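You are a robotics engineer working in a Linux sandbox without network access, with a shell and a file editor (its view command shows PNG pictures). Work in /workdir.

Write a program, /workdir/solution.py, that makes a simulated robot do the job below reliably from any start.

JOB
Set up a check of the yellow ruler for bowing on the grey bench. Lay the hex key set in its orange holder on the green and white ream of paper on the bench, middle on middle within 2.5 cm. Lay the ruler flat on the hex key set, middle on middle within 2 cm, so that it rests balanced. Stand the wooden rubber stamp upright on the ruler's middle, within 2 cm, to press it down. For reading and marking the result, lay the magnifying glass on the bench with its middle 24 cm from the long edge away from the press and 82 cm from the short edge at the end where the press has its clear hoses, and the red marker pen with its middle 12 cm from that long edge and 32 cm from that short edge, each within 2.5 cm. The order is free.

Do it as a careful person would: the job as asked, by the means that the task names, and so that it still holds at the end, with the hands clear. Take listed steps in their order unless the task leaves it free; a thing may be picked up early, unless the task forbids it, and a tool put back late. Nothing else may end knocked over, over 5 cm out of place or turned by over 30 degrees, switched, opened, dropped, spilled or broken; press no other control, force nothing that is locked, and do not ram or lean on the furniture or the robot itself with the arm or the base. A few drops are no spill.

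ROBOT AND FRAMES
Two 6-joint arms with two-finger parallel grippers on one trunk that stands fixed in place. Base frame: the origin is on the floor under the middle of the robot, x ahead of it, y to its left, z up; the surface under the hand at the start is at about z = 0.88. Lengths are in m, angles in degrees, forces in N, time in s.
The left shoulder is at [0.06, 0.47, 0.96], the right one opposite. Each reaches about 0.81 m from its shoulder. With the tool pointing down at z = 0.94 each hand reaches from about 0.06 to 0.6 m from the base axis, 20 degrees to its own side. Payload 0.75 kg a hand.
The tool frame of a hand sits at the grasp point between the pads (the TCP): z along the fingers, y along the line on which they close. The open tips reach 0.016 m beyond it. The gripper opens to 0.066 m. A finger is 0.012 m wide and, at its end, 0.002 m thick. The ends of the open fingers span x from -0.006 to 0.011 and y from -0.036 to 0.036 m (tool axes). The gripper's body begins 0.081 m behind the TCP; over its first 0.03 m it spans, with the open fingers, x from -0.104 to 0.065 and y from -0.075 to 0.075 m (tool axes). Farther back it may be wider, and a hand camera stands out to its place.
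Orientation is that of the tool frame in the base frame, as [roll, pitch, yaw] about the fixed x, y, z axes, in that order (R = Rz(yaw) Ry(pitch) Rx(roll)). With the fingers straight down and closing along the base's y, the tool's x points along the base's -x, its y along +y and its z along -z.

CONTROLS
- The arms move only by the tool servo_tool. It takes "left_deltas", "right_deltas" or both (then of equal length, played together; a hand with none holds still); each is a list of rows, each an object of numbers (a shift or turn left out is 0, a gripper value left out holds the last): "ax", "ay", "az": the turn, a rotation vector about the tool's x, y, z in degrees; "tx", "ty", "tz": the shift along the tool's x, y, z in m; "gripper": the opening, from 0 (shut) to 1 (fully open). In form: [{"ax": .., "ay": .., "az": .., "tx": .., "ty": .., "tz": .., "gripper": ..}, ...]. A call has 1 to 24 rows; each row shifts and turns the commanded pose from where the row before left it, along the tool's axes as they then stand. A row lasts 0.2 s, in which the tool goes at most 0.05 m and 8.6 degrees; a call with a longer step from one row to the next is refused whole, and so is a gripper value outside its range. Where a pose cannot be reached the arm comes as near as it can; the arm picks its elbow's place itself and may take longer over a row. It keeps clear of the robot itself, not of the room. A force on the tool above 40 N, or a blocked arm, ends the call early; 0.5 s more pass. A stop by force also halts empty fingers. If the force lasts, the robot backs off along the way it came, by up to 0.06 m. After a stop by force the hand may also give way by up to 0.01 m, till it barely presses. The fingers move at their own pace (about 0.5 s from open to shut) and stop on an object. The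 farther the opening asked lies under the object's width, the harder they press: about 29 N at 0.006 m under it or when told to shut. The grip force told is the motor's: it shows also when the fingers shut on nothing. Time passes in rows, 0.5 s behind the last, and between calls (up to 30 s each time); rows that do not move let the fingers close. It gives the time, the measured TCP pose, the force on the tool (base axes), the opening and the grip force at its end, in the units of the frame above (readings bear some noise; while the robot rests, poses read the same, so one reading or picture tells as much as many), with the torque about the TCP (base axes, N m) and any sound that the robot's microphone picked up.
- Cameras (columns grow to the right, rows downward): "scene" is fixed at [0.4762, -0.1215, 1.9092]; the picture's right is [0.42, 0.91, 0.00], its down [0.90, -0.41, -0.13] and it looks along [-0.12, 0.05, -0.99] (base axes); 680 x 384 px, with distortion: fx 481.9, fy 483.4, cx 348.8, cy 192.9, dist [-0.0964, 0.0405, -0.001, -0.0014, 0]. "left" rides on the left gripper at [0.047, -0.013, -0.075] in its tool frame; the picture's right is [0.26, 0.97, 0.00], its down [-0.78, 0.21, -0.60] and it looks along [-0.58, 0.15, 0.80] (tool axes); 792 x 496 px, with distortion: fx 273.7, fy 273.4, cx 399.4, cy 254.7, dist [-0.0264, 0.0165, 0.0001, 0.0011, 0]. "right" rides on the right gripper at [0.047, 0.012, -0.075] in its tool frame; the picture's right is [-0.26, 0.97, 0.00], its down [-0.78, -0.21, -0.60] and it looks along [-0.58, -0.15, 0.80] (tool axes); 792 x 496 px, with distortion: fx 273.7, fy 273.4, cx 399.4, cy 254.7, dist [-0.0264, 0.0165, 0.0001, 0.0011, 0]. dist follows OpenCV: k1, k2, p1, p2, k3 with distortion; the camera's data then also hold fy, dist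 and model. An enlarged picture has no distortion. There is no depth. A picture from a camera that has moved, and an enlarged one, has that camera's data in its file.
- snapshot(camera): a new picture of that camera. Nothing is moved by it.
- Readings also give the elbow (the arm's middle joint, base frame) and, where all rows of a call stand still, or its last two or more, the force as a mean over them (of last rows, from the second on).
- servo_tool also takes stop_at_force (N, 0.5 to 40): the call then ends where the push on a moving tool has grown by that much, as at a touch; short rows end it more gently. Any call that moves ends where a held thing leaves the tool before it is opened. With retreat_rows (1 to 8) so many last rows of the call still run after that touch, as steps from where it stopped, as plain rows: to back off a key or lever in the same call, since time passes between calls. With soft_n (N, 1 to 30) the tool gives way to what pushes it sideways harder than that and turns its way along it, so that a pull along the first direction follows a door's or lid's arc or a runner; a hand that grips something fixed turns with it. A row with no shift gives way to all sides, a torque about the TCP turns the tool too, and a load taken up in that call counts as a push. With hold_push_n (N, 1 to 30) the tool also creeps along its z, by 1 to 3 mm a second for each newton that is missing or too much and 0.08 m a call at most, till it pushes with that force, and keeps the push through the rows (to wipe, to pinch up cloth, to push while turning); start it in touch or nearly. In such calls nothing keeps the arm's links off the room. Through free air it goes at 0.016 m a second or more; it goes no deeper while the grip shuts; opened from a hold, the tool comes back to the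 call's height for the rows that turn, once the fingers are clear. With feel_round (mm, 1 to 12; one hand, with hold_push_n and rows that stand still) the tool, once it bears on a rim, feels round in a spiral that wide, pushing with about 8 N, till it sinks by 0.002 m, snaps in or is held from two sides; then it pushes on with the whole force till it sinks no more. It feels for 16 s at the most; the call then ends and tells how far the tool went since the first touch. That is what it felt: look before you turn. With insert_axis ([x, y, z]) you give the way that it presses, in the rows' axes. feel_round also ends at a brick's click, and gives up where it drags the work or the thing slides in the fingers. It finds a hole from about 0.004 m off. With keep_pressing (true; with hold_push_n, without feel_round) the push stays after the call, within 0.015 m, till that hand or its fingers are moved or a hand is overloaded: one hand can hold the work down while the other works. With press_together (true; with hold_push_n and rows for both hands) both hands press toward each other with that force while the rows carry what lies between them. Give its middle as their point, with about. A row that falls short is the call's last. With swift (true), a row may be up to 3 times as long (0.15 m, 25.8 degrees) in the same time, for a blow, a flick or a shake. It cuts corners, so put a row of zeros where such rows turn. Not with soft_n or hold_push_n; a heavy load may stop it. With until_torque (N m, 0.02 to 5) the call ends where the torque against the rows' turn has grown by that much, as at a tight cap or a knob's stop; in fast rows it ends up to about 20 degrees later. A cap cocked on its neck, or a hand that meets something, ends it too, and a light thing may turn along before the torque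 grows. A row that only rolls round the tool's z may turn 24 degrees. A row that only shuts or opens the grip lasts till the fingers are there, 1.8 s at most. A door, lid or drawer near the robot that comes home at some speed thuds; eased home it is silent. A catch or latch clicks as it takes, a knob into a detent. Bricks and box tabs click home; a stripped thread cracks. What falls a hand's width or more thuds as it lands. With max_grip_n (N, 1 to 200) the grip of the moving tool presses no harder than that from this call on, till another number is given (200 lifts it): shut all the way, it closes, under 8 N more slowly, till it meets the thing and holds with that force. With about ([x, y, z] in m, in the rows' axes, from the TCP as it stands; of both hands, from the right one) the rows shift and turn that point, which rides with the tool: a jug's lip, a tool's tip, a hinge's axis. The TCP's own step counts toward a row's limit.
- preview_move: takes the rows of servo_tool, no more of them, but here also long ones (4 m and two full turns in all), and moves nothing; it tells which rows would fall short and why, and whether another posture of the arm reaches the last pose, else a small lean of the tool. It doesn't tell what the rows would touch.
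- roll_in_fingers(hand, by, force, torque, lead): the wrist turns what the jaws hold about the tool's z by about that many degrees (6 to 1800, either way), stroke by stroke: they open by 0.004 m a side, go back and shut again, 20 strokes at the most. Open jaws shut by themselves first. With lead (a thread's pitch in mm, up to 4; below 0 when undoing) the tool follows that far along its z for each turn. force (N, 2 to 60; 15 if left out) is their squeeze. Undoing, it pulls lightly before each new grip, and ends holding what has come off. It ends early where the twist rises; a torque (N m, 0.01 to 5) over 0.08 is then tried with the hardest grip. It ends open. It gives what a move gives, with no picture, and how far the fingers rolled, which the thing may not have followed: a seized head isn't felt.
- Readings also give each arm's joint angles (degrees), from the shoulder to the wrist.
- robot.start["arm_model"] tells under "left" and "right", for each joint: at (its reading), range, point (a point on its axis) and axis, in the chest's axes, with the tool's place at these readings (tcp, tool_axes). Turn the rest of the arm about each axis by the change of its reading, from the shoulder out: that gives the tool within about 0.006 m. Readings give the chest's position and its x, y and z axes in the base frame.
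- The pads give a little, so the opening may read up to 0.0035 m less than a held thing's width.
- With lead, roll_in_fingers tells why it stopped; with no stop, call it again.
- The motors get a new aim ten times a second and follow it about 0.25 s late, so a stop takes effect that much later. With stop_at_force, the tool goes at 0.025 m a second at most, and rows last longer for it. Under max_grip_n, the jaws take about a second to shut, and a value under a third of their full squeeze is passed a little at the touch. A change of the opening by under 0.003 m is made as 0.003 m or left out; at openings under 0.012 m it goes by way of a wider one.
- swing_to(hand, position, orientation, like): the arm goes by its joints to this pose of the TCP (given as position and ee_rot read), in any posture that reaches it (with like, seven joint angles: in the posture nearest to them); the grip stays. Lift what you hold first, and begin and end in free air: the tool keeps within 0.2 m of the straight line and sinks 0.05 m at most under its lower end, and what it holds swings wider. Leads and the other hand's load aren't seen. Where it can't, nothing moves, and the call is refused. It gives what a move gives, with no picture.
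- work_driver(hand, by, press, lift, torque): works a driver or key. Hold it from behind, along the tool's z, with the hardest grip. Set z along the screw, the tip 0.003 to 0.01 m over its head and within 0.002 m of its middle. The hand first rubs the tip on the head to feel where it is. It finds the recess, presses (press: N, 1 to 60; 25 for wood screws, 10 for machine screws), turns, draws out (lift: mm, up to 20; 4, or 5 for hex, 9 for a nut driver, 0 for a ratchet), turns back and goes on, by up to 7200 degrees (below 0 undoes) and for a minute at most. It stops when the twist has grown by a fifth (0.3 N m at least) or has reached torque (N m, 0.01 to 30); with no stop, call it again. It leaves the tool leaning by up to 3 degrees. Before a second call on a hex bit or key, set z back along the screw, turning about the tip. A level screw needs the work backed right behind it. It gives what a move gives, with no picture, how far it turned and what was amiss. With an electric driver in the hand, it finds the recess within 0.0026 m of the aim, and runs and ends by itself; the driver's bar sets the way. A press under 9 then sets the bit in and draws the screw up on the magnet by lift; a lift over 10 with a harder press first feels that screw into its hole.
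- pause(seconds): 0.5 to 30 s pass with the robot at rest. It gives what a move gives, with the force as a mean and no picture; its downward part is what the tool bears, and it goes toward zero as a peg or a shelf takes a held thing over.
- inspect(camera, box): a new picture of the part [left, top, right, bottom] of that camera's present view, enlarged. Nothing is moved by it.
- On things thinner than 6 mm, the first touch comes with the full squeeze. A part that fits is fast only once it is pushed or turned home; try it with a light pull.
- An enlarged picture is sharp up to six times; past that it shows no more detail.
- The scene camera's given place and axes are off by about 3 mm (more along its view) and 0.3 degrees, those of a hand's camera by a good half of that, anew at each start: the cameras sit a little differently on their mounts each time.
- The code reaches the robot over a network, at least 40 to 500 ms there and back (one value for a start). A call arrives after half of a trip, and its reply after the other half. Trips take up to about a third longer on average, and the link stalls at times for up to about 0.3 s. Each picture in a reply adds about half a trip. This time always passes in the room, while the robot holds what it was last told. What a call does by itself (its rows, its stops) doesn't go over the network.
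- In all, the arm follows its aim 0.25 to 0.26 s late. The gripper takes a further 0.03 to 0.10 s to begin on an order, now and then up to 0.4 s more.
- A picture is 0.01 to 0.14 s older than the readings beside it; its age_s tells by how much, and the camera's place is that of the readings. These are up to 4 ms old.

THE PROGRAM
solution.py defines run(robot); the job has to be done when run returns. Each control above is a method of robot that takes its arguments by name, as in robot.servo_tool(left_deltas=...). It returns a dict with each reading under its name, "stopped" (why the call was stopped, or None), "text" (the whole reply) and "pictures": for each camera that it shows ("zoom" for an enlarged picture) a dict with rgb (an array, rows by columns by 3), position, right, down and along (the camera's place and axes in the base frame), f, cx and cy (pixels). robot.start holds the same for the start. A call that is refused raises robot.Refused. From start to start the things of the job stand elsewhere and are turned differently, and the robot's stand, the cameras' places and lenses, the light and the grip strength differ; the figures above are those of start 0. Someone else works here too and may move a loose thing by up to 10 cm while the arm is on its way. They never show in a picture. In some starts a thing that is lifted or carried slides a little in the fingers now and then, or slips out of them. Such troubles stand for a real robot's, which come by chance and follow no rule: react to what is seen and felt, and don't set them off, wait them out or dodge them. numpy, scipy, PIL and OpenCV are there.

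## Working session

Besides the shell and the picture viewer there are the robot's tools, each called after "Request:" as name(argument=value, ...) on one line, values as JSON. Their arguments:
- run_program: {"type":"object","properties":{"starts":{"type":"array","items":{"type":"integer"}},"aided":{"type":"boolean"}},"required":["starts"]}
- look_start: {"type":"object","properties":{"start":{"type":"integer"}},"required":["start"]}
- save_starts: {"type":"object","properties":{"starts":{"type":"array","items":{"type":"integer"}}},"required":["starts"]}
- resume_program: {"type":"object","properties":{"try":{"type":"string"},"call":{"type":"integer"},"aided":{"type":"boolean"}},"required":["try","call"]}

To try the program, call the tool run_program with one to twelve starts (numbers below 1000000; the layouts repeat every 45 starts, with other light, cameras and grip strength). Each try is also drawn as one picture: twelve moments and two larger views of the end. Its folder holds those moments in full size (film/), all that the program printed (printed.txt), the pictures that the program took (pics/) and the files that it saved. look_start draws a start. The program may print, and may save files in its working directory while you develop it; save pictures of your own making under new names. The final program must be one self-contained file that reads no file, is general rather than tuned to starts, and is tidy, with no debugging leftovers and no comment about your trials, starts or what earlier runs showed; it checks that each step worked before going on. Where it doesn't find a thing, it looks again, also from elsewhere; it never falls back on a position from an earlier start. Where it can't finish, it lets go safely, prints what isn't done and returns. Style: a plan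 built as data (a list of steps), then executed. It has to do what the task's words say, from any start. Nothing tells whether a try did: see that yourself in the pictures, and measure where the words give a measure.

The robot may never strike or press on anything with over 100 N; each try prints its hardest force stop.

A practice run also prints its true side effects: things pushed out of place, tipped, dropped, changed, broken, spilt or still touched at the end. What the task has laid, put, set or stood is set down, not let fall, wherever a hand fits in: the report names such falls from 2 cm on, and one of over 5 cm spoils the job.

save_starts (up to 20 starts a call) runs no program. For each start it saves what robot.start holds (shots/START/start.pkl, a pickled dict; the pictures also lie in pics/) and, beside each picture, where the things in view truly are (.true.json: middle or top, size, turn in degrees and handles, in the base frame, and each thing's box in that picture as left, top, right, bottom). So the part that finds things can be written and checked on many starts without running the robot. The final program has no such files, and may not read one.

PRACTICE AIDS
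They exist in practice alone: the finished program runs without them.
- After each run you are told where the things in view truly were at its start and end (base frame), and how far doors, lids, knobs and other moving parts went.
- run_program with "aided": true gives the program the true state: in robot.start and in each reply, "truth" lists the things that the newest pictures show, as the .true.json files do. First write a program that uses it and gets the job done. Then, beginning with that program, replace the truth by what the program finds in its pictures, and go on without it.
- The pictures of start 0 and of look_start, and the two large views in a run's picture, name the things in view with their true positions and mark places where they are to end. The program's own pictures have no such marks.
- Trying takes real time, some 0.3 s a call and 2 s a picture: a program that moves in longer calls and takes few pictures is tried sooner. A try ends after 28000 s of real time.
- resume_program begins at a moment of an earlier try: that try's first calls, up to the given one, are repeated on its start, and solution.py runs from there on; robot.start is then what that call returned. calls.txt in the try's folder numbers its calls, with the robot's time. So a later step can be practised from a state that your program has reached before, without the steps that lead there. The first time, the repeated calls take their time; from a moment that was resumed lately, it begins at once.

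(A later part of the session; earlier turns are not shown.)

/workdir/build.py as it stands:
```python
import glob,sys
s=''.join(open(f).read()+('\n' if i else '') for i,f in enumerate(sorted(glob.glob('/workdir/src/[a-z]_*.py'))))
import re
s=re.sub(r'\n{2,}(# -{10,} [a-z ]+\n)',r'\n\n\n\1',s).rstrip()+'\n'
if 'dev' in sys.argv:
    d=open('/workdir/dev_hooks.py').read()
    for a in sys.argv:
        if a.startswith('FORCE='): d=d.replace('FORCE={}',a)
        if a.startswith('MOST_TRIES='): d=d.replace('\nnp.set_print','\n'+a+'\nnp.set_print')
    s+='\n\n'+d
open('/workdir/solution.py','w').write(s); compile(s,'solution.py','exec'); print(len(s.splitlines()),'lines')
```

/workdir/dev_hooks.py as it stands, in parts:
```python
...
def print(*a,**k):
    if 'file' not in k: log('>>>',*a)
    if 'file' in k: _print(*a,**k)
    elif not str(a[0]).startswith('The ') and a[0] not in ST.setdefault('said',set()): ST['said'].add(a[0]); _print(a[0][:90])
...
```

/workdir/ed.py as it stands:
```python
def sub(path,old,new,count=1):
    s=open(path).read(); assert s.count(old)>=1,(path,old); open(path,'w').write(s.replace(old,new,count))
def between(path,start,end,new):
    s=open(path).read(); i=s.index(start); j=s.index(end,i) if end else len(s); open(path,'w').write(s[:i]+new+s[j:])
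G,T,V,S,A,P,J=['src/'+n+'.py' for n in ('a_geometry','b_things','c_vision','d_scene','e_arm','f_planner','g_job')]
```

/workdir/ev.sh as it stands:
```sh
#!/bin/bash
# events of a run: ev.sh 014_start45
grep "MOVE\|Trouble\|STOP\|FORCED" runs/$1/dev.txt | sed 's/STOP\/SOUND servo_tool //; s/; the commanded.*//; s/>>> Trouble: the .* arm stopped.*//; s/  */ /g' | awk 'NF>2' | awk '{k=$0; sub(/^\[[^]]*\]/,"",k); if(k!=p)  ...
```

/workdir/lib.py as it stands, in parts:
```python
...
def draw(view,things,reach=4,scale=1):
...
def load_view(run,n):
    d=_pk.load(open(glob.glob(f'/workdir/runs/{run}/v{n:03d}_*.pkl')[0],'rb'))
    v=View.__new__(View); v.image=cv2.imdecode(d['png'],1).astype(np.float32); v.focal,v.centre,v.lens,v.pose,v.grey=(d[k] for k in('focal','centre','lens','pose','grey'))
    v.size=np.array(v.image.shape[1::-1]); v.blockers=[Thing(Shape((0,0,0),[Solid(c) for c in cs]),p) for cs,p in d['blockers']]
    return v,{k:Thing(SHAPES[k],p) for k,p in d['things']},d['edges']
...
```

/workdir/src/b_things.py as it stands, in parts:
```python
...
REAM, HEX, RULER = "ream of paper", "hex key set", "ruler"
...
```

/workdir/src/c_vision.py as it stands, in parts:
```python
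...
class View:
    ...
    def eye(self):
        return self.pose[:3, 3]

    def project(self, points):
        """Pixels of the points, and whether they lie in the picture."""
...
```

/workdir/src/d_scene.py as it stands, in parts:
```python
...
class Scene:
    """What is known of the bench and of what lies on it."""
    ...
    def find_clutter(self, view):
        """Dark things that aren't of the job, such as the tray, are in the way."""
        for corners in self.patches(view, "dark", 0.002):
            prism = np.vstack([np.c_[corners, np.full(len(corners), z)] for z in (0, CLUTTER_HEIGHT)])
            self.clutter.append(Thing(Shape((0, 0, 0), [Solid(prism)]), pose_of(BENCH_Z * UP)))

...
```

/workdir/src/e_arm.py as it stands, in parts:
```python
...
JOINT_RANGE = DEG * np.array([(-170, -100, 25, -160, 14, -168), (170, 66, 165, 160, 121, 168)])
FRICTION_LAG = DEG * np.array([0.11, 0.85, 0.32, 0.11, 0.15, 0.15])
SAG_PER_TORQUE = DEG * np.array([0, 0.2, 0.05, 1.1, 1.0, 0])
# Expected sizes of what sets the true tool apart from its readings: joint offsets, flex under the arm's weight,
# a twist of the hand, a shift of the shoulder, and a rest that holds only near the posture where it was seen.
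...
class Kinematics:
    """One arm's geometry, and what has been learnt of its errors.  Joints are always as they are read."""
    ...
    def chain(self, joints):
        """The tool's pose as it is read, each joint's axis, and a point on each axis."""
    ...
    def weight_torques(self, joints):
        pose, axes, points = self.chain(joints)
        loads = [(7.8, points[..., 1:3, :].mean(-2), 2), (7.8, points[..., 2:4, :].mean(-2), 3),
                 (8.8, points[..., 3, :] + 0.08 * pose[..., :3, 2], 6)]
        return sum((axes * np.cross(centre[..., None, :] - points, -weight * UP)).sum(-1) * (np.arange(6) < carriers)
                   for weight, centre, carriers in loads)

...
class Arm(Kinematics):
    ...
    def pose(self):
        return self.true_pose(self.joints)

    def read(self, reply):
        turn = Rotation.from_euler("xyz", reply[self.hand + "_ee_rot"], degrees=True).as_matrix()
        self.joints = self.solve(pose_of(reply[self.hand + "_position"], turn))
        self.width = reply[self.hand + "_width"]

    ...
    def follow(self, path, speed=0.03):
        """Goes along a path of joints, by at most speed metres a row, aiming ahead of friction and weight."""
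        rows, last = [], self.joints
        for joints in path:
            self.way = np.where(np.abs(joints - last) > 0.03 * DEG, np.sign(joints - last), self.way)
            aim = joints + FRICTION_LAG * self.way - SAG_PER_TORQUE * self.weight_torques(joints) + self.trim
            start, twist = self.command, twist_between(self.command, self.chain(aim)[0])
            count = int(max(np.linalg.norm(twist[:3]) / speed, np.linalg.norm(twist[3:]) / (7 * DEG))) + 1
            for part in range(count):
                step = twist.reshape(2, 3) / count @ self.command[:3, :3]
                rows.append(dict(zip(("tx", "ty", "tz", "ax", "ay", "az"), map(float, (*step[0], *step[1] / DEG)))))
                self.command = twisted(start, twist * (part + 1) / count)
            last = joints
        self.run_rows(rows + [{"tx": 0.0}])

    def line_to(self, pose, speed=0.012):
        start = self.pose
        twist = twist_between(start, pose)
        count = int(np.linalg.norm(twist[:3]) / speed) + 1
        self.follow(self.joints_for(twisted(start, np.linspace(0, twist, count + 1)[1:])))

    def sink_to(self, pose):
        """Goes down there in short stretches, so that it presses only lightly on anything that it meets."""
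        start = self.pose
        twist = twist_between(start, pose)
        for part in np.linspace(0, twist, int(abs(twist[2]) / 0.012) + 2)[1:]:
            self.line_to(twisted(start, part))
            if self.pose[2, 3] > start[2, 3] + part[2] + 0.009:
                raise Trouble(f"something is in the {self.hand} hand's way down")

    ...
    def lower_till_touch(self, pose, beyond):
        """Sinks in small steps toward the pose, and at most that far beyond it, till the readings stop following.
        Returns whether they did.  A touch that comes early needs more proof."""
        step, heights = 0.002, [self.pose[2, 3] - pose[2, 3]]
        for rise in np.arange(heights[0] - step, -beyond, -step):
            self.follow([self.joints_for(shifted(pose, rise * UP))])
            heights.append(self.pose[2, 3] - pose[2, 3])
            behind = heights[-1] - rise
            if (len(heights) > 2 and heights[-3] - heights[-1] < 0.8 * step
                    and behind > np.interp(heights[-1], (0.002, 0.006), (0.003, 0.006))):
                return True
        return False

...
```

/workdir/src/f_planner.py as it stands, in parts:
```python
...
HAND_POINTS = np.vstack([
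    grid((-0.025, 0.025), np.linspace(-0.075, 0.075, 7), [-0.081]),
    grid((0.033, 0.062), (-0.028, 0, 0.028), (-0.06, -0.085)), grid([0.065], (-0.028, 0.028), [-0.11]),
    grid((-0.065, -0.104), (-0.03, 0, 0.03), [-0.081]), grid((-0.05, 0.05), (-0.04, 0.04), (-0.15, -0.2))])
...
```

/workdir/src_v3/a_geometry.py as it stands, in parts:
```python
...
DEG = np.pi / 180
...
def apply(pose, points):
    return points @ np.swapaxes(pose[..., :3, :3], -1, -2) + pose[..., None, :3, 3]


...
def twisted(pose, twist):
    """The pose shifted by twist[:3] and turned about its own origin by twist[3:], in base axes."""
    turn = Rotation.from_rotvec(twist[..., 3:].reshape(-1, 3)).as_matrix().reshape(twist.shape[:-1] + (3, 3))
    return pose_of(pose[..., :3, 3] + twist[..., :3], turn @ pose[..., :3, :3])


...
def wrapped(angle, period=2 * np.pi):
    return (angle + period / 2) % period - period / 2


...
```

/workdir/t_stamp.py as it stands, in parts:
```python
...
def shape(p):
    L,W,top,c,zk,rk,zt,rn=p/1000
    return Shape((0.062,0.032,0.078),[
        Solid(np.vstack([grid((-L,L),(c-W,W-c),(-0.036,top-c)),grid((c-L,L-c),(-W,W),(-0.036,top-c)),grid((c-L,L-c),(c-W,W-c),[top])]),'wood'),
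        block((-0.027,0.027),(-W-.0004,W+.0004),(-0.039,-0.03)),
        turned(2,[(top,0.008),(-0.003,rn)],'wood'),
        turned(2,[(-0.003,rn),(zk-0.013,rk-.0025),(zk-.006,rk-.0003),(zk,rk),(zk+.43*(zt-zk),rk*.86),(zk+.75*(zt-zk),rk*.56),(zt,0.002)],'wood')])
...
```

View /workdir/pics/m.jpg

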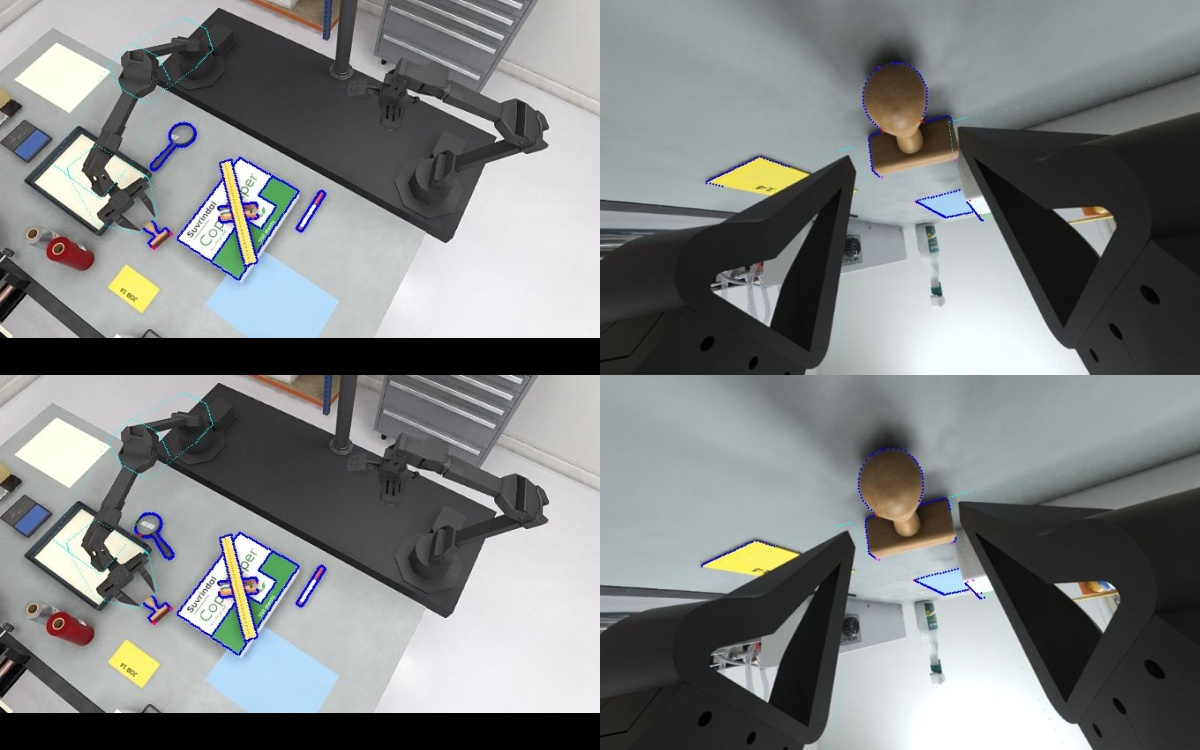

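```bash
cd /workdir; cat > d.py <<'E'
from t_tip import *
import json
run='019_start96'
fs=sorted(glob.glob(f'runs/{run}/pics/*scene.png')); print(fs[:2])
v,T,edges=load_view(run,1); S=Scene(None); S.things,S.edges,S.view=T,edges,v
S.find_clutter(v)
for c in S.clutter: print(c.shape.corners[c.shape.corners[:,2]==0][:,:2].round(3).tolist())
v,T,_=load_view(run,47)
mount=np.eye(4)
import pickle
L=pickle.load(open(f'runs/{run}/lag.pkl','rb'))
K=Kinematics(-1)
for l in L:
    if 233<=l['call']<=238:
        tool=K.chain(l['after'])[0]; p=apply(tool,HAND_POINTS); i=p[:,2].argmin(); print(l['call'],tool[:3,3],tool[:3,2],p[i],HAND_POINTS[i])
print(v.eye)
E
python3 d.py; grep -i tray runs/019_start96/*.txt | head -2 | cut -c1-200; python3 - <<'E'
import json
for t in json.load(open('/workdir/shots/6/pics/000_scene.true.json'))['things']: print({k:v for k,v in t.items() if k in('name','centre','top','size','yaw')})
E
```

```text
['runs/019_start96/pics/000_scene.png', 'runs/019_start96/pics/003_scene.png']
[[0.58, -0.673], [0.67, -0.67], [0.685, -0.675], [0.685, -0.813], [0.68, -0.82], [0.578, -0.818]]
[[0.548, -0.873], [0.6, -0.87], [0.598, -0.923], [0.593, -0.93], [0.543, -0.93], [0.543, -0.883]]
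[[0.505, -0.288], [0.733, -0.29], [0.738, -0.305], [0.735, -0.633], [0.495, -0.63], [0.495, -0.305]]
233 [ 0.633 -0.179  0.942] [ 0.153  0.623 -0.767] [ 0.639 -0.27   0.948] [ 0.062 -0.028 -0.06 ]
235 [ 0.632 -0.18   0.941] [ 0.148  0.623 -0.768] [ 0.638 -0.27   0.948] [ 0.062 -0.028 -0.06 ]
236 [ 0.632 -0.18   0.931] [ 0.15   0.624 -0.767] [ 0.638 -0.27   0.937] [ 0.062 -0.028 -0.06 ]
237 [ 0.633 -0.179  0.927] [ 0.155  0.625 -0.765] [ 0.639 -0.27   0.933] [ 0.062 -0.028 -0.06 ]
238 [ 0.634 -0.179  0.917] [ 0.16   0.624 -0.765] [ 0.64  -0.27   0.923] [ 0.062 -0.028 -0.06 ]
[ 0.604 -0.255  0.968]
{'name': 'hex key set', 'centre': [0.455, 0.26, 0.894], 'size': [0.105, 0.036, 0.028], 'yaw': -180.0}
{'name': 'ream of paper', 'centre': [0.47, 0.04, 0.906], 'size': [0.3, 0.212, 0.052], 'yaw': 180.0}
{'name': 'ruler', 'centre': [0.337, -0.15, 0.881], 'size': [0.312, 0.034, 0.003], 'yaw': -180.0}
{'name': 'rubber stamp', 'centre': [0.537, -0.17, 0.919], 'size': [0.062, 0.032, 0.078], 'yaw': -180.0}
{'name': 'magnifying glass', 'centre': [0.388, -0.296, 0.889], 'size': [0.19, 0.083, 0.018], 'yaw': -180.0}
{'name': 'layout bench', 'top': [0.57, -0.28, 0.88], 'size': [0.7, 1.58], 'yaw': -180.0}
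{'name': 'marker pen', 'centre': [0.338, 0.316, 0.889], 'size': [0.135, 0.02, 0.018], 'yaw': -180.0}
{'name': 'blank blue card', 'centre': [0.62, 0.245, 0.88]}
```

```bash
cd /workdir; cat > t_lag2.py <<'E'
from lib import *
import pickle
R=[]
for i,f in enumerate(sorted(glob.glob('runs/0*/lag.pkl'))):
    if int(f.split('/')[1][:3])<14: continue
    for l in pickle.load(open(f,'rb')):
        if l['touch']: continue
        p=np.vstack([l['before'],l['path']]); d=p[-1]-p[-2]
        R.append((i*2+(l['hand']=='left'),l['cmd']-l['after'],l['way'],l['g'],l['after']-l['before'],d,l['after'],len(l['path'])))
run,lag,way,g,mv,d,q,n=[np.array(c) for c in zip(*R)]
lag=wrapped(lag)/DEG
for j in range(6):
    ok=(mv[:,j]*way[:,j]>.15*DEG)&(np.abs(lag[:,j])<4)
    y=lag[ok,j]; w=way[ok,j]; t=g[ok,j]; r=run[ok]
    o=f'j{j} n{ok.sum()} |t| {np.percentile(np.abs(t),[5,50,95]).round(1)} cur sd {np.std(y-(FRICTION_LAG[j]*w-SAG_PER_TORQUE[j]*t)/DEG):.3f}'
    for nm,X in (('w,t,1',np.c_[w,t,1+0*w]),('+w|t|',np.c_[w,t,1+0*w,w*np.abs(t)])):
        c=np.linalg.lstsq(X,y,rcond=None)[0]; e=y-X@c; o+=f' | {nm} {c.round(3)} sd {e.std():.3f}'
    fs=[];es=[]
    for k in np.unique(r):
        m=r==k
        if m.sum()>15: X=np.c_[w[m],1+0*w[m]]; c=np.linalg.lstsq(X,e[m],rcond=None)[0]; fs.append(c); es+=list(e[m]-X@c)
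    print(o,'| per-run sd',np.std(fs,0).round(3),'rest %.3f'%np.std(es))
    if j in(1,2):
        for lo,hi in zip(np.percentile(np.abs(t),[0,20,40,60,80,95]),np.percentile(np.abs(t),[20,40,60,80,95,100])):
            m=(np.abs(t)>=lo)&(np.abs(t)<=hi); print('     |t| %.1f-%.1f'%(lo,hi),*['way %d: %s'%(s,np.percentile(y[m&(w==s)],[5,50,95]).round(2)) for s in(1,-1) if (m&(w==s)).any()])
E
python3 t_lag2.py
```

```text
j0 n1292 |t| [0. 0. 0.] cur sd 0.245 | w,t,1 [ 0.123  0.    -0.002] sd 0.245 | +w|t| [ 0.123  0.    -0.002  0.   ] sd 0.245 | per-run sd [0.057 0.06 ] rest 0.242
j1 n2531 |t| [1.6 6.2 9. ] cur sd 0.308 | w,t,1 [ 0.946 -0.193  0.106] sd 0.294 | +w|t| [ 0.525 -0.18  -0.023  0.073] sd 0.252 | per-run sd [0.071 0.074] rest 0.235
     |t| 0.6-4.1 way 1: [-0.21  0.08  0.58] way -1: [-1.56 -1.11 -0.46]
     |t| 4.1-5.7 way 1: [-0.29 -0.05  0.21] way -1: [-2.21 -1.84 -1.2 ]
     |t| 5.7-6.7 way 1: [-0.42 -0.17  0.05] way -1: [-2.5  -2.2  -1.24]
     |t| 6.7-7.9 way 1: [-0.57 -0.22  0.15] way -1: [-2.84 -2.47 -1.96]
     |t| 7.9-9.0 way 1: [-0.83 -0.41 -0.09] way -1: [-3.28 -2.78 -2.18]
     |t| 9.0-9.7 way 1: [-1.31 -0.58 -0.01] way -1: [-3.46 -2.72 -2.01]
j2 n3139 |t| [3.4 3.7 4.3] cur sd 0.374 | w,t,1 [ 0.416 -0.046 -0.221] sd 0.362 | +w|t| [ 0.708 -0.024 -0.309 -0.077] sd 0.362 | per-run sd [0.076 0.1  ] rest 0.341
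     |t| 3.0-3.5 way 1: [-0.3   0.04  0.38] way -1: [-2.01 -0.76 -0.28]
     |t| 3.5-3.7 way 1: [-0.26  0.06  0.37] way -1: [-1.3  -0.8  -0.39]
     |t| 3.7-3.8 way 1: [-0.35  0.05  0.47] way -1: [-1.27 -0.79 -0.36]
     |t| 3.8-4.1 way 1: [-0.74 -0.03  0.53] way -1: [-1.49 -0.81 -0.2 ]
     |t| 4.1-4.3 way 1: [-0.64 -0.02  0.79] way -1: [-1.67 -0.82 -0.18]
     |t| 4.3-4.4 way 1: [-0.63 -0.05  0.48] way -1: [-1.33 -0.72 -0.28]
j3 n2336 |t| [0.  0.1 0.3] cur sd 0.228 | w,t,1 [ 0.067 -0.791  0.006] sd 0.215 | +w|t| [ 0.054 -0.751  0.006  0.136] sd 0.215 | per-run sd [0.044 0.055] rest 0.204
j4 n3280 |t| [0.  0.1 0.5] cur sd 0.289 | w,t,1 [ 0.179 -0.446  0.018] sd 0.271 | +w|t| [ 0.21  -0.467  0.019 -0.183] sd 0.270 | per-run sd [0.045 0.063] rest 0.259
j5 n2697 |t| [0. 0. 0.] cur sd 0.275 | w,t,1 [ 0.115  0.    -0.006] sd 0.272 | +w|t| [ 0.115  0.    -0.006  0.   ] sd 0.272 | per-run sd [0.047 0.055] rest 0.263
```

```bash
cd /workdir; cat > /tmp/e.py <<'E'
exec(open('ed.py').read())
sub(A,"""FRICTION_LAG = DEG * np.array([0.11, 0.85, 0.32, 0.11, 0.15, 0.15])
SAG_PER_TORQUE = DEG * np.array([0, 0.2, 0.05, 1.1, 1.0, 0])
""","""FRICTION_LAG = DEG * np.array([0.12, 0.5, 0.38, 0.08, 0.17, 0.13])
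FRICTION_PER_TORQUE = DEG * np.array([0, 0.07, 0, 0, 0, 0])
SAG_PER_TORQUE = DEG * np.array([0, 0.185, 0.095, 0.8, 0.6, 0])
""")
sub(A,"""            aim = joints + FRICTION_LAG * self.way - SAG_PER_TORQUE * self.weight_torques(joints) + self.trim
""","""            torques = self.weight_torques(joints)
            aim = (joints + (FRICTION_LAG + FRICTION_PER_TORQUE * np.abs(torques)) * self.way
                   - SAG_PER_TORQUE * torques + self.trim)
""")
sub(A,"""        for part in np.linspace(0, twist, int(abs(twist[2]) / 0.012) + 2)[1:]:
            self.line_to(twisted(start, part))
            if self.pose[2, 3] > start[2, 3] + part[2] + 0.009:
""","""        for part in np.linspace(0, twist, int(abs(twist[2]) / 0.009) + 2)[1:]:
            before = self.pose[2, 3]
            self.line_to(twisted(start, part))
            if self.pose[2, 3] > max(start[2, 3] + part[2] + 0.01, before - 0.003):
""")
sub(A,"(0.002, 0.006), (0.003, 0.006))","(0.002, 0.007), (0.003, 0.009))")
E
python3 /tmp/e.py; python3 build.py dev 'FORCE={RULER:1}'
```

```text
1875 lines
```

Request:
run_program(starts=[92,94,98,99,103,104])

```text
start 92: the program ran to its end; ended at 500 s after 349 calls; force stops 0; side effects: none; picture: runs/020_start92/film.png
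truly, at the start (base frame, m): hex key set middle [0.441, 0.22, 0.894], turned 180.0 degrees; ream of paper middle [0.505, -0.04, 0.906], turned 171.0 degrees; ruler middle [0.366, -0.258, 0.881], turned 180.0 degrees; rubber stamp middle [0.532, -0.205, 0.919], turned 180.0 degrees; magnifying glass middle [0.367, -0.45, 0.889], turned 180.0 degrees; layout bench top [0.62, -0.33, 0.88], turned 180.0 degrees; marker pen middle [0.447, 0.316, 0.889], turned 180.0 degrees
truly, at the end (base frame, m): hex key set middle [0.506, -0.039, 0.946], turned 131.0 degrees; ream of paper middle [0.505, -0.04, 0.906], turned 171.0 degrees; ruler middle [0.507, -0.039, 0.962], turned -139.0 degrees; rubber stamp middle [0.507, -0.039, 1.002], turned -149.0 degrees; magnifying glass middle [0.502, -0.348, 0.889], turned -108.0 degrees; layout bench top [0.62, -0.33, 0.88], turned 180.0 degrees; marker pen middle [0.392, 0.151, 0.889], turned 151.0 degrees
truly, parts that move: air blast knob turns from -120 (shut) to 120 (open) degrees: 0 at the start, 0 to 0 on the way, 0 at the end
Trouble: the hex key set is not where it was.
Trouble: dropped on purpose.
All is done.

start 94: the program ran to its end; ended at 2394 s after 1699 calls; force stops 11, the hardest at 40 N; side effects: none; picture: runs/020_start94/film.png
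truly, at the start (base frame, m): hex key set middle [0.311, 0.083, 0.894], turned 180.0 degrees; ream of paper middle [0.47, -0.06, 0.906], turned 180.0 degrees; ruler middle [0.328, -0.204, 0.881], turned 180.0 degrees; rubber stamp middle [0.394, -0.253, 0.919], turned 180.0 degrees; magnifying glass middle [0.32, -0.472, 0.889], turned 180.0 degrees; layout bench top [0.57, -0.38, 0.88], turned 180.0 degrees; marker pen middle [0.397, 0.269, 0.889], turned 180.0 degrees; blank blue card middle [0.62, 0.145, 0.88], its own corners [[0.52, 0.297, 0.88], [0.51, 0.0, 0.88], [0.72, -0.007, 0.88], [0.73, 0.289, 0.88]], 100% lying open
truly, at the end (base frame, m): hex key set middle [0.539, 0.187, 0.895], turned 75.0 degrees; ream of paper middle [0.47, -0.06, 0.906], turned -180.0 degrees; ruler middle [0.404, -0.109, 0.934], turned -153.0 degrees; rubber stamp middle [0.394, -0.253, 0.919], turned 180.0 degrees; magnifying glass middle [0.455, -0.405, 0.889], turned -110.0 degrees; layout bench top [0.57, -0.38, 0.88], turned 180.0 degrees; marker pen middle [0.342, 0.1, 0.889], turned 170.0 degrees
truly, parts that move: air blast knob turns from -120 (shut) to 120 (open) degrees: 0 at the start, 0 to 0 on the way, 0 at the end; spray bottle trigger turns from 0 (shut) to 20 (open) degrees: -0 at the start, -0 to -0 on the way, -0 at the end
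Trouble: dropped on purpose.
Trouble: the left arm stopped in row 4 (left hand): the force on the tool passed its limit
Trouble: the left arm stopped in row 2 (left hand): the force on the tool passed its limit
Trouble: the ruler is not where it was.
Trouble: the left arm stopped in row 7 (left hand): the force on the tool passed its limit
Trouble: the left arm stopped in row 6 (left hand): the force on the tool passed its limit
Trouble: the hex key set is not where it was.
Not done: hex key set, ruler, rubber stamp.

start 98: the program ran to its end; ended at 559 s after 376 calls; force stops 0; side effects: none; picture: runs/020_start98/film.png
truly, at the start (base frame, m): hex key set middle [0.419, 0.21, 0.894], turned -180.0 degrees; ream of paper middle [0.52, 0.04, 0.906], turned 180.0 degrees; ruler middle [0.387, -0.153, 0.881], turned -180.0 degrees; rubber stamp middle [0.488, -0.241, 0.919], turned -180.0 degrees; magnifying glass middle [0.337, -0.441, 0.889], turned 180.0 degrees; layout bench top [0.62, -0.28, 0.88], turned -180.0 degrees; marker pen middle [0.404, 0.425, 0.889], turned -180.0 degrees; finished work tray middle [0.665, -0.445, 0.895], turned -90.0 degrees; gold flower proof card middle [0.665, -0.445, 0.884], its own corners [[0.56, -0.297, 0.884], [0.56, -0.594, 0.884], [0.77, -0.594, 0.884], [0.77, -0.297, 0.884]], 100% lying open
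truly, at the end (base frame, m): hex key set middle [0.52, 0.041, 0.946], turned 140.0 degrees; ream of paper middle [0.52, 0.04, 0.906], turned 180.0 degrees; ruler middle [0.521, 0.043, 0.962], turned -131.0 degrees; rubber stamp middle [0.522, 0.043, 1.002], turned -120.0 degrees; magnifying glass middle [0.502, -0.305, 0.889], turned -140.0 degrees; layout bench top [0.62, -0.28, 0.88], turned -180.0 degrees; marker pen middle [0.389, 0.197, 0.889], turned -180.0 degrees
truly, parts that move: air blast knob turns from -120 (shut) to 120 (open) degrees: 0 at the start, 0 to 0 on the way, 0 at the end
Trouble: dropped on purpose.
All is done.

start 99: the program ran to its end; ended at 1095 s after 704 calls; force stops 0; side effects: none; picture: runs/020_start99/film.png
truly, at the start (base frame, m): hex key set middle [0.48, 0.141, 0.894], turned 180.0 degrees; ream of paper middle [0.52, -0.01, 0.906], turned 180.0 degrees; ruler middle [0.461, -0.218, 0.881], turned 180.0 degrees; rubber stamp middle [0.351, -0.376, 0.919], turned 180.0 degrees; magnifying glass middle [0.427, -0.458, 0.889], turned 180.0 degrees; layout bench top [0.62, -0.33, 0.88], turned 180.0 degrees; marker pen middle [0.442, 0.204, 0.889], turned 180.0 degrees
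truly, at the end (base frame, m): hex key set middle [0.524, -0.001, 0.946], turned 142.0 degrees; ream of paper middle [0.52, -0.01, 0.906], turned 180.0 degrees; ruler middle [0.483, 0.019, 0.962], turned -135.0 degrees; rubber stamp middle [0.351, -0.376, 0.919], turned 180.0 degrees; magnifying glass middle [0.505, -0.35, 0.889], turned 90.0 degrees; layout bench top [0.62, -0.33, 0.88], turned 180.0 degrees; marker pen middle [0.384, 0.15, 0.889], turned -130.0 degrees
truly, parts that move: air blast knob turns from -120 (shut) to 120 (open) degrees: 0 at the start, 0 to 0 on the way, 0 at the end
Trouble: the hex key set is not where it was.
Trouble: dropped on purpose.
solution.py:1111: RuntimeWarning: invalid value encountered in matmul
  return pose_of(point, turn) @ pose_of((-0.002, 0, -TIP))
solution.py:1107: RuntimeWarning: invalid value encountered in matmul
  return inverse(thing.pose) @ tips_at((*spot[0, :2], thing.surface(spot)[0]), tool_turn(yaw, lean))
Trouble: no way was found to go on.
Not to be seen: hex key set.
Not done: hex key set, ruler, rubber stamp.

start 103: the program ran to its end; ended at 606 s after 534 calls; force stops 0; side effects: none; picture: runs/020_start103/film.png
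truly, at the start (base frame, m): hex key set middle [0.277, 0.213, 0.894], turned -180.0 degrees; ream of paper middle [0.592, 0.097, 0.906], turned -178.0 degrees; ruler middle [0.321, -0.124, 0.881], turned -180.0 degrees; rubber stamp middle [0.364, -0.195, 0.919], turned -180.0 degrees; magnifying glass middle [0.376, -0.388, 0.889], turned -180.0 degrees; layout bench top [0.57, -0.23, 0.88], turned -180.0 degrees; marker pen middle [0.388, 0.388, 0.889], turned -180.0 degrees; blank blue card middle [0.62, 0.295, 0.88], its own corners [[0.52, 0.447, 0.88], [0.51, 0.15, 0.88], [0.72, 0.143, 0.88], [0.73, 0.44, 0.88]], 100% lying open; finished work tray middle [0.615, -0.395, 0.895], turned -90.0 degrees; gold flower proof card middle [0.615, -0.395, 0.884], its own corners [[0.51, -0.247, 0.884], [0.51, -0.544, 0.884], [0.72, -0.544, 0.884], [0.72, -0.247, 0.884]], 100% lying open
truly, at the end (base frame, m): hex key set middle [0.594, 0.096, 0.946], turned 112.0 degrees; ream of paper middle [0.592, 0.097, 0.906], turned -178.0 degrees; ruler middle [0.592, 0.095, 0.962], turned -7.0 degrees; rubber stamp middle [0.593, 0.094, 1.002], turned -158.0 degrees; magnifying glass middle [0.454, -0.244, 0.889], turned -128.0 degrees; layout bench top [0.57, -0.23, 0.88], turned -180.0 degrees; marker pen middle [0.34, 0.251, 0.889], turned 142.0 degrees
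truly, parts that move: air blast knob turns from -120 (shut) to 120 (open) degrees: 0 at the start, 0 to 0 on the way, 0 at the end
Trouble: dropped on purpose.
All is done.

start 104: the program ran to its end; ended at 618 s after 507 calls; force stops 0; side effects: none; picture: runs/020_start104/film.png
truly, at the start (base frame, m): hex key set middle [0.448, 0.179, 0.894], turned 180.0 degrees; ream of paper middle [0.537, -0.03, 0.906], turned -91.0 degrees; ruler middle [0.366, -0.204, 0.881], turned 180.0 degrees; rubber stamp middle [0.622, -0.28, 0.919], turned 180.0 degrees; magnifying glass middle [0.373, -0.454, 0.889], turned 180.0 degrees; layout bench top [0.62, -0.33, 0.88], turned 180.0 degrees; marker pen middle [0.404, 0.29, 0.889], turned 180.0 degrees; blank blue card middle [0.67, 0.195, 0.88], its own corners [[0.57, 0.347, 0.88], [0.56, 0.05, 0.88], [0.77, 0.043, 0.88], [0.78, 0.339, 0.88]], 100% lying open
truly, at the end (base frame, m): hex key set middle [0.536, -0.031, 0.946], turned 139.0 degrees; ream of paper middle [0.537, -0.03, 0.906], turned -91.0 degrees; ruler middle [0.535, -0.031, 0.962], turned -141.0 degrees; rubber stamp middle [0.535, -0.031, 1.002], turned -142.0 degrees; magnifying glass middle [0.506, -0.353, 0.889], turned -111.0 degrees; layout bench top [0.62, -0.33, 0.88], turned 180.0 degrees; marker pen middle [0.392, 0.151, 0.889], turned 179.0 degrees
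truly, parts that move: air blast knob turns from -120 (shut) to 120 (open) degrees: 0 at the start, 0 to 0 on the way, 0 at the end; head stop knob turns from 0 (shut) to 270 (open) degrees: 0 at the start, 0 to 0 on the way, 0 at the end; start button slides from 0 (shut) to 4 (open) mm: -0 at the start, -0 to -0 on the way, -0 at the end; main switch turns from 0 (shut) to 90 (open) degrees: 90 at the start, 90 to 90 on the way, 90 at the end; temperature dial turns from -120 (shut) to 120 (open) degrees: 0 at the start, 0 to 0 on the way, 0 at the end
Trouble: the left arm stopped in row 8 (left hand): the held thing left the tool; the comm
Trouble: the hex key set is not where it was.
Trouble: dropped on purpose.
All is done.
```

```bash
cd /workdir; for s in 94 99; do echo == $s; ./ev.sh 020_start$s | sed -n '3,$p' | cut -c1-120| head -42; done
```

```text
== 94
[123 t172] MOVE ruler right cost 1.8 lean 30 up 1 roll 0 s -31 to [471.3 -62.1 962. ] yaw 40
[152 t220] FORCED DROP ruler 22 30 [ 416.2 -107.9 1001.7]
[154 t223] >>> Trouble: dropped on purpose.
[188 t234] MOVE magnifying glass right cost 1.9 lean 0 up 1 roll 0 s 10 to [ 454.6 -402.7 889. ] yaw 70
[266 t322] MOVE hex key set left cost 4.9 lean 30 up 1 roll 0 s -16 to [560. 300. 894.] yaw -20
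[273 t362] stopped in row 4 (left hand): the force on the tool passed its limit at 40 N (the readings are from after the
[305 t368] MOVE hex key set left cost 4.9 lean 30 up 1 roll 0 s -16 to [560. 300. 894.] yaw -20
[321 t416] stopped in row 2 (left hand): the force on the tool passed its limit at 40 N (the readings are from after the
[353 t426] MOVE hex key set left cost 6.7 lean 45 up 1 roll 0 s -18 to [600. 300. 894.] yaw -80
[379 t492] >>> Trouble: the ruler is not where it was.
[386 t496] MOVE hex key set left cost 4.9 lean 45 up 1 roll 0 s -18 to [600. 300. 894.] yaw -100
[432 t540] MOVE hex key set left cost 9.3 SLIDE lean 20 up 1 roll 0 s -1 to [574. 284.5 894. ] yaw -99
[490 t608] MOVE hex key set left cost 9.3 SLIDE lean 0 up 1 roll 0 s -0 to [566.5 278.8 894. ] yaw 79
[496 t635] stopped in row 7 (left hand): the force on the tool passed its limit at 40 N (the readings are from after the
[519 t646] MOVE hex key set left cost 9.3 SLIDE lean 0 up 1 roll 0 s -0 to [566.5 278.7 894. ] yaw 79
[525 t672] stopped in row 6 (left hand): the force on the tool passed its limit at 40 N (the readings are from after the
[548 t683] MOVE hex key set left cost 9.3 SLIDE lean 0 up 1 roll 0 s -0 to [566.5 278.7 894. ] yaw 79
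[604 t750] MOVE hex key set left cost 9.3 SLIDE lean 0 up 1 roll 0 s -2 to [562.6 252.8 894. ] yaw 79
[635 t804] stopped in row 2 (left hand): the force on the tool passed its limit at 40 N (the readings are from after the
[658 t815] MOVE hex key set left cost 9.3 SLIDE lean 0 up 1 roll 0 s 1 to [563.2 239.3 894. ] yaw 79
[663 t838] >>> Trouble: the hex key set is not where it was.
[686 t848] MOVE hex key set left cost 9.3 SLIDE lean 0 up 1 roll 0 s 1 to [563.2 239.3 894. ] yaw 79
[756 t956] MOVE hex key set left cost 9.4 SLIDE lean 0 up 1 roll 0 s -2 to [544.6 224.2 894. ] yaw 81
[817 t1043] MOVE hex key set left cost 9.5 SLIDE lean 35 up 1 roll 0 s 4 to [537.1 214.4 894. ] yaw 81
[884 t1136] MOVE hex key set left cost 9.6 SLIDE lean 0 up 1 roll 0 s 2 to [535. 206.2 894. ] yaw 82
[906 t1167] stopped in row 2 (left hand): the force on the tool passed its limit at 40 N (the readings are from after th
[936 t1214] MOVE hex key set left cost 9.6 SLIDE lean 0 up 1 roll 0 s -1 to [535.1 206.4 894. ] yaw 82
[998 t1303] MOVE hex key set left cost 9.7 SLIDE lean 35 up 1 roll 0 s -1 to [547.7 244.2 894. ] yaw 82
[1026 t1340] stopped in row 2 (left hand): the force on the tool passed its limit at 40 N (the readings are from after t
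[1056 t1387] MOVE hex key set left cost 9.8 SLIDE lean 35 up 1 roll 0 s 7 to [522.7 195.7 894. ] yaw 81
[1068 t1405] >>> Trouble: the hex key set is not where it was.
[1098 t1452] MOVE hex key set left cost 9.9 SLIDE lean 0 up 1 roll 0 s 2 to [522.9 195.6 894. ] yaw 81
[1121 t1483] stopped in row 2 (left hand): the force on the tool passed its limit at 40 N (the readings are from after t
[1151 t1530] MOVE hex key set left cost 10.0 SLIDE lean 35 up 1 roll 0 s 7 to [523. 196.1 894. ] yaw 81
[1169 t1557] stopped in row 2 (left hand): the force on the tool passed its limit at 40 N (the readings are from after t
[1199 t1605] MOVE hex key set left cost 10.0 SLIDE lean 35 up 1 roll 0 s -6 to [523.3 188.5 894. ] yaw 81
[1272 t1725] MOVE hex key set left cost 10.1 SLIDE lean -25 up 1 roll 0 s -2 to [511.3 174.9 894. ] yaw 76
[1347 t1850] MOVE hex key set left cost 10.2 SLIDE lean -25 up 1 roll 0 s 8 to [512.6 174.1 894. ] yaw 76
[1408 t1939] MOVE hex key set left cost 10.0 SLIDE lean -25 up 1 roll 0 s 5 to [515.4 226.1 894. ] yaw 43
[1413 t1950] >>> Trouble: the hex key set is not where it was.
[1443 t1996] MOVE hex key set left cost 10.2 SLIDE lean -25 up 1 roll 0 s 6 to [538.7 214.7 894. ] yaw 57
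[1448 t2007] >>> Trouble: the hex key set is not where it was.
== 99
[182 t230] MOVE hex key set left cost 6.7 lean 30 up 1 roll -11 s -16 to [514.6 -14.6 946.5] yaw -30
[187 t271] >>> Trouble: the hex key set is not where it was.
[210 t281] MOVE hex key set left cost 6.7 lean 30 up 1 roll -11 s -16 to [514.6 -14.6 946.5] yaw -30
[280 t392] MOVE ruler right cost 0.6 lean 30 up 1 roll 0 s -1 to [514.1 -15. 962. ] yaw 40
[304 t447] FORCED DROP ruler 14 21 [518.2 -92.3 991.2]
[306 t450] >>> Trouble: dropped on purpose.
[331 t463] MOVE ruler right cost 0.5 lean 30 up 1 roll 0 s -1 to [514.2 -15. 962. ] yaw 40
[409 t590] MOVE hex key set right cost 9.3 SLIDE lean 20 up 1 roll 0 s -2 to [453. -16.5 946.5] yaw 104
[414 t601] >>> Trouble: the hex key set is not where it was.
[451 t661] >>> Trouble: no way was found to go on.
[522 t788] MOVE hex key set right cost 9.3 SLIDE lean 20 up 1 roll 0 s -2 to [451.7 -15.5 946.5] yaw 103
[602 t905] >>> Trouble: no way was found to go on.
```

```bash
cd /workdir; grep "survey" runs/020_start94/dev.txt | sed -n '3,10p' | cut -c1-220;  grep "survey" runs/020_start99/dev.txt | sed -n '3,12p' | cut -c1-220; cat > zz.py <<'E'
import sys,glob,cv2,numpy as np,re
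# zz.py run:call ... : the scene picture (enlarged round the ream) of the survey that ended at that call
from lib import *
ims=[]
for a in sys.argv[1:]:
    run,vn=a.split(':'); v,T,_=load_view(run,int(vn)); t=T.get(HEX,T[REAM]); c=v.project(t.pose[:3,3])[0].astype(int)*4
    im=draw(v,list(T.values()),3,4); ims.append(cv2.resize(im[max(0,c[1]-260):c[1]+260,max(0,c[0]-400):c[0]+400],(600,390)))
while len(ims)%2: ims.append(0*ims[0])
cv2.imwrite('pics/m.jpg',np.vstack([np.hstack(ims[i:i+2]) for i in range(0,len(ims),2)]))
E
```

```text
[123 t172] survey v24  rea:0.471,-0.064,0.880,-0 rul:0.329,-0.207,0.880,0 rub:0.395,-0.256,0.880,0 mag:0.322,-0.476,0.880,-0 hex:0.471,-0.062,0.932,-50 mar:0.343,0.097,0.880,-10
[188 t234] survey v31  rea:0.471,-0.064,0.880,-0 rub:0.395,-0.256,0.880,-0 mag:0.322,-0.476,0.880,-0 hex:0.471,-0.062,0.932,-50 mar:0.343,0.097,0.880,-10 rul:0.398,-0.117,0.932,22
[266 t322] survey v42  rea:0.471,-0.064,0.880,-0 rub:0.395,-0.256,0.880,-0 hex:0.471,-0.062,0.932,-50 mar:0.343,0.097,0.880,-10 rul:0.398,-0.117,0.932,22 mag:0.457,-0.407,0.880,71
[305 t368] survey v45  rea:0.471,-0.064,0.880,-0 rub:0.395,-0.256,0.880,-0 hex:0.471,-0.062,0.932,-50 mar:0.343,0.097,0.880,-10 rul:0.398,-0.117,0.932,22 mag:0.457,-0.407,0.880,71
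[353 t426] survey v50  rea:0.471,-0.064,0.880,-0 rub:0.395,-0.256,0.880,-0 hex:0.471,-0.062,0.932,-50 mar:0.343,0.097,0.880,-10 rul:0.398,-0.117,0.932,22 mag:0.457,-0.407,0.880,71
[386 t496] survey v57  rea:0.471,-0.064,0.880,-0 rub:0.395,-0.256,0.880,-0 mar:0.343,0.097,0.880,-10 rul:0.405,-0.112,0.932,27 mag:0.457,-0.407,0.880,71
[432 t540] survey v63  rea:0.471,-0.064,0.880,-0 rub:0.395,-0.256,0.880,0 mar:0.343,0.097,0.880,-10 rul:0.406,-0.112,0.932,27 mag:0.457,-0.407,0.880,71 hex:0.598,0.302,0.880,-99
[490 t608] survey v69  rea:0.471,-0.064,0.880,-0 rub:0.395,-0.256,0.880,-0 mar:0.343,0.097,0.880,-10 rul:0.406,-0.112,0.932,27 mag:0.457,-0.407,0.880,71 hex:0.591,0.296,0.880,79
[182 t230] survey v25  rea:0.515,-0.015,0.880,-0 hex:0.475,0.137,0.880,1 rul:0.455,-0.222,0.880,-0 rub:0.344,-0.379,0.880,-0 mar:0.380,0.145,0.880,50 mag:0.498,-0.355,0.880,-90
[210 t281] survey v27  rea:0.515,-0.015,0.880,-0 hex:0.475,0.137,0.880,0 rul:0.455,-0.222,0.880,-0 rub:0.344,-0.379,0.880,-0 mar:0.380,0.145,0.880,50 mag:0.498,-0.355,0.880,-90
[280 t392] survey v38  rea:0.515,-0.015,0.880,-0 rul:0.455,-0.222,0.880,-0 rub:0.344,-0.379,0.880,-0 mar:0.380,0.145,0.880,50 mag:0.498,-0.355,0.880,-90 hex:0.514,-0.015,0.932,-31
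[331 t463] survey v44  rea:0.515,-0.015,0.880,-0 rub:0.344,-0.379,0.880,-0 mar:0.380,0.145,0.880,50 mag:0.498,-0.355,0.880,-90 hex:0.514,-0.015,0.932,-31 rul:0.517,-0.092,0.932,21
[409 t590] survey v56  rea:0.515,-0.015,0.880,-0 rub:0.344,-0.379,0.880,-0 mar:0.380,0.145,0.880,50 mag:0.498,-0.355,0.880,-90 rul:0.515,-0.020,0.932,41 hex:0.479,-0.032,0.932,104
[451 t661] survey v61  rea:0.515,-0.015,0.880,-0 rub:0.344,-0.379,0.880,-0 mar:0.380,0.145,0.880,50 mag:0.498,-0.355,0.880,-90 rul:0.515,-0.020,0.932,41 hex:0.359,-0.453,0.880,115RP[90. -0.]
[493 t753] survey v68  rea:0.515,-0.015,0.880,-0 rub:0.344,-0.379,0.880,-0 mar:0.380,0.145,0.880,50 mag:0.498,-0.355,0.880,-90 rul:0.515,-0.020,0.932,41
[522 t788] survey v70  rea:0.515,-0.015,0.880,-0 rub:0.344,-0.379,0.880,-0 mar:0.380,0.145,0.880,50 mag:0.498,-0.355,0.880,-90 rul:0.515,-0.020,0.932,41 hex:0.477,-0.031,0.932,103
[602 t905] survey v79  rea:0.515,-0.015,0.880,-0 rub:0.344,-0.379,0.880,-0 mar:0.380,0.145,0.880,50 mag:0.498,-0.355,0.880,-90 rul:0.479,0.012,0.932,45 hex:0.364,-0.463,0.880,113RP[90. -0.]
[636 t967] survey v83  rea:0.515,-0.015,0.880,-0 rub:0.344,-0.379,0.880,-0 mar:0.380,0.145,0.880,50 mag:0.498,-0.355,0.880,-90 rul:0.479,0.012,0.932,45 hex:0.357,-0.449,0.880,117RP[90.  0.]
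```

```bash
cd /workdir; python3 - <<'E'
import cv2,numpy as np,glob
def last_zoom(run,lo,hi):
    return [f for f in sorted(glob.glob(f'runs/{run}/pics/*.png')) if lo<=int(f.split('/')[-1].split('_')[0])<=hi]
E
python3 zz.py 020_start94:31 020_start94:63 020_start99:44 020_start99:56; awk -F'[][ ]' '$2>=355 && $2<=409' runs/020_start99/dev.txt | grep -v "settled\|line\|look v" | cut -c1-200 | head -24
```

```text
[355 t514]     touch z [6.5 5.1 3.8 2.5 2.3] xy [0.3 0.4]
[357 t517]     grip 0.0 -> 33.0 f 20.0 moved [ 1.5 -0.7 -0.2  0.2 -0.2  0.1]
[358 t522]   travelled right off [ 0.4 -0.7 11.7  0.2  0.  -0.4] q [44. 45. 36.  1. 72.  6.]
[359 t522]     check v50 {'rea': 0.99, 'mar': 0.95, 'mag': 1.0, 'hex': 0.8}
[360 t522]     shares {'rea': 0.97, 'hex': 0.97} target moved [ 0.3 -0.4  0.7]
[360 t522]     load v52 share 0.9565217391304348 change in tool axes [ 0.3 -0.2  2.7  0.   0.7  0.3] width 33.0
[364 t527]     shares {'rea': 1.0, 'mar': 0.84, 'hex': 0.97} target moved [ 0.1 -0.1  0.1]
[364 t527]     load v54 share 0.9556133245009757 change in tool axes [-1.2 -0.   0.7  0.   0.1  0.1] width 33.0
[373 t540]     touch z [8.4 6.2 4.4 2.  2.2 1.6] xy [0.3 0.9]
[375 t543]     grip 46.0 -> 46.0 f 0.1 moved [ 0.6  0.2  0.8 -0.  -0.1  0. ]
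[378 t554]   travelled right off [-0.4 -1.8 -0.8  0.2 -0.  -0. ] q [ 73. -30. 107.   4. 105.   5.]
[406 t582]   travelled left off [ 0.5 -2.4  0.1 -0.1 -0.1 -0.3] q [-49.  21.  55.  -1. 113. -24.]
[408 t589]   travelled left off [ 0.6  1.1 -2.8  0.4 -0.1  0. ] q [-78. -30. 108.   4. 102.  -7.]
[409 t590] survey v56  rea:0.515,-0.015,0.880,-0 rub:0.344,-0.379,0.880,-0 mar:0.380,0.145,0.880,50 mag:0.498,-0.355,0.880,-90 rul:0.515,-0.020,0.932,41 hex:0.479,-0.032,0.932,104
[409 t590]    miss {'hex': 40, 'mar': 6, 'mag': 6}
[409 t590] MOVE hex key set right cost 9.3 SLIDE lean 20 up 1 roll 0 s -2 to [453.  -16.5 946.5] yaw 104
[409 t590] >>> The right hand slides the hex key set.
```

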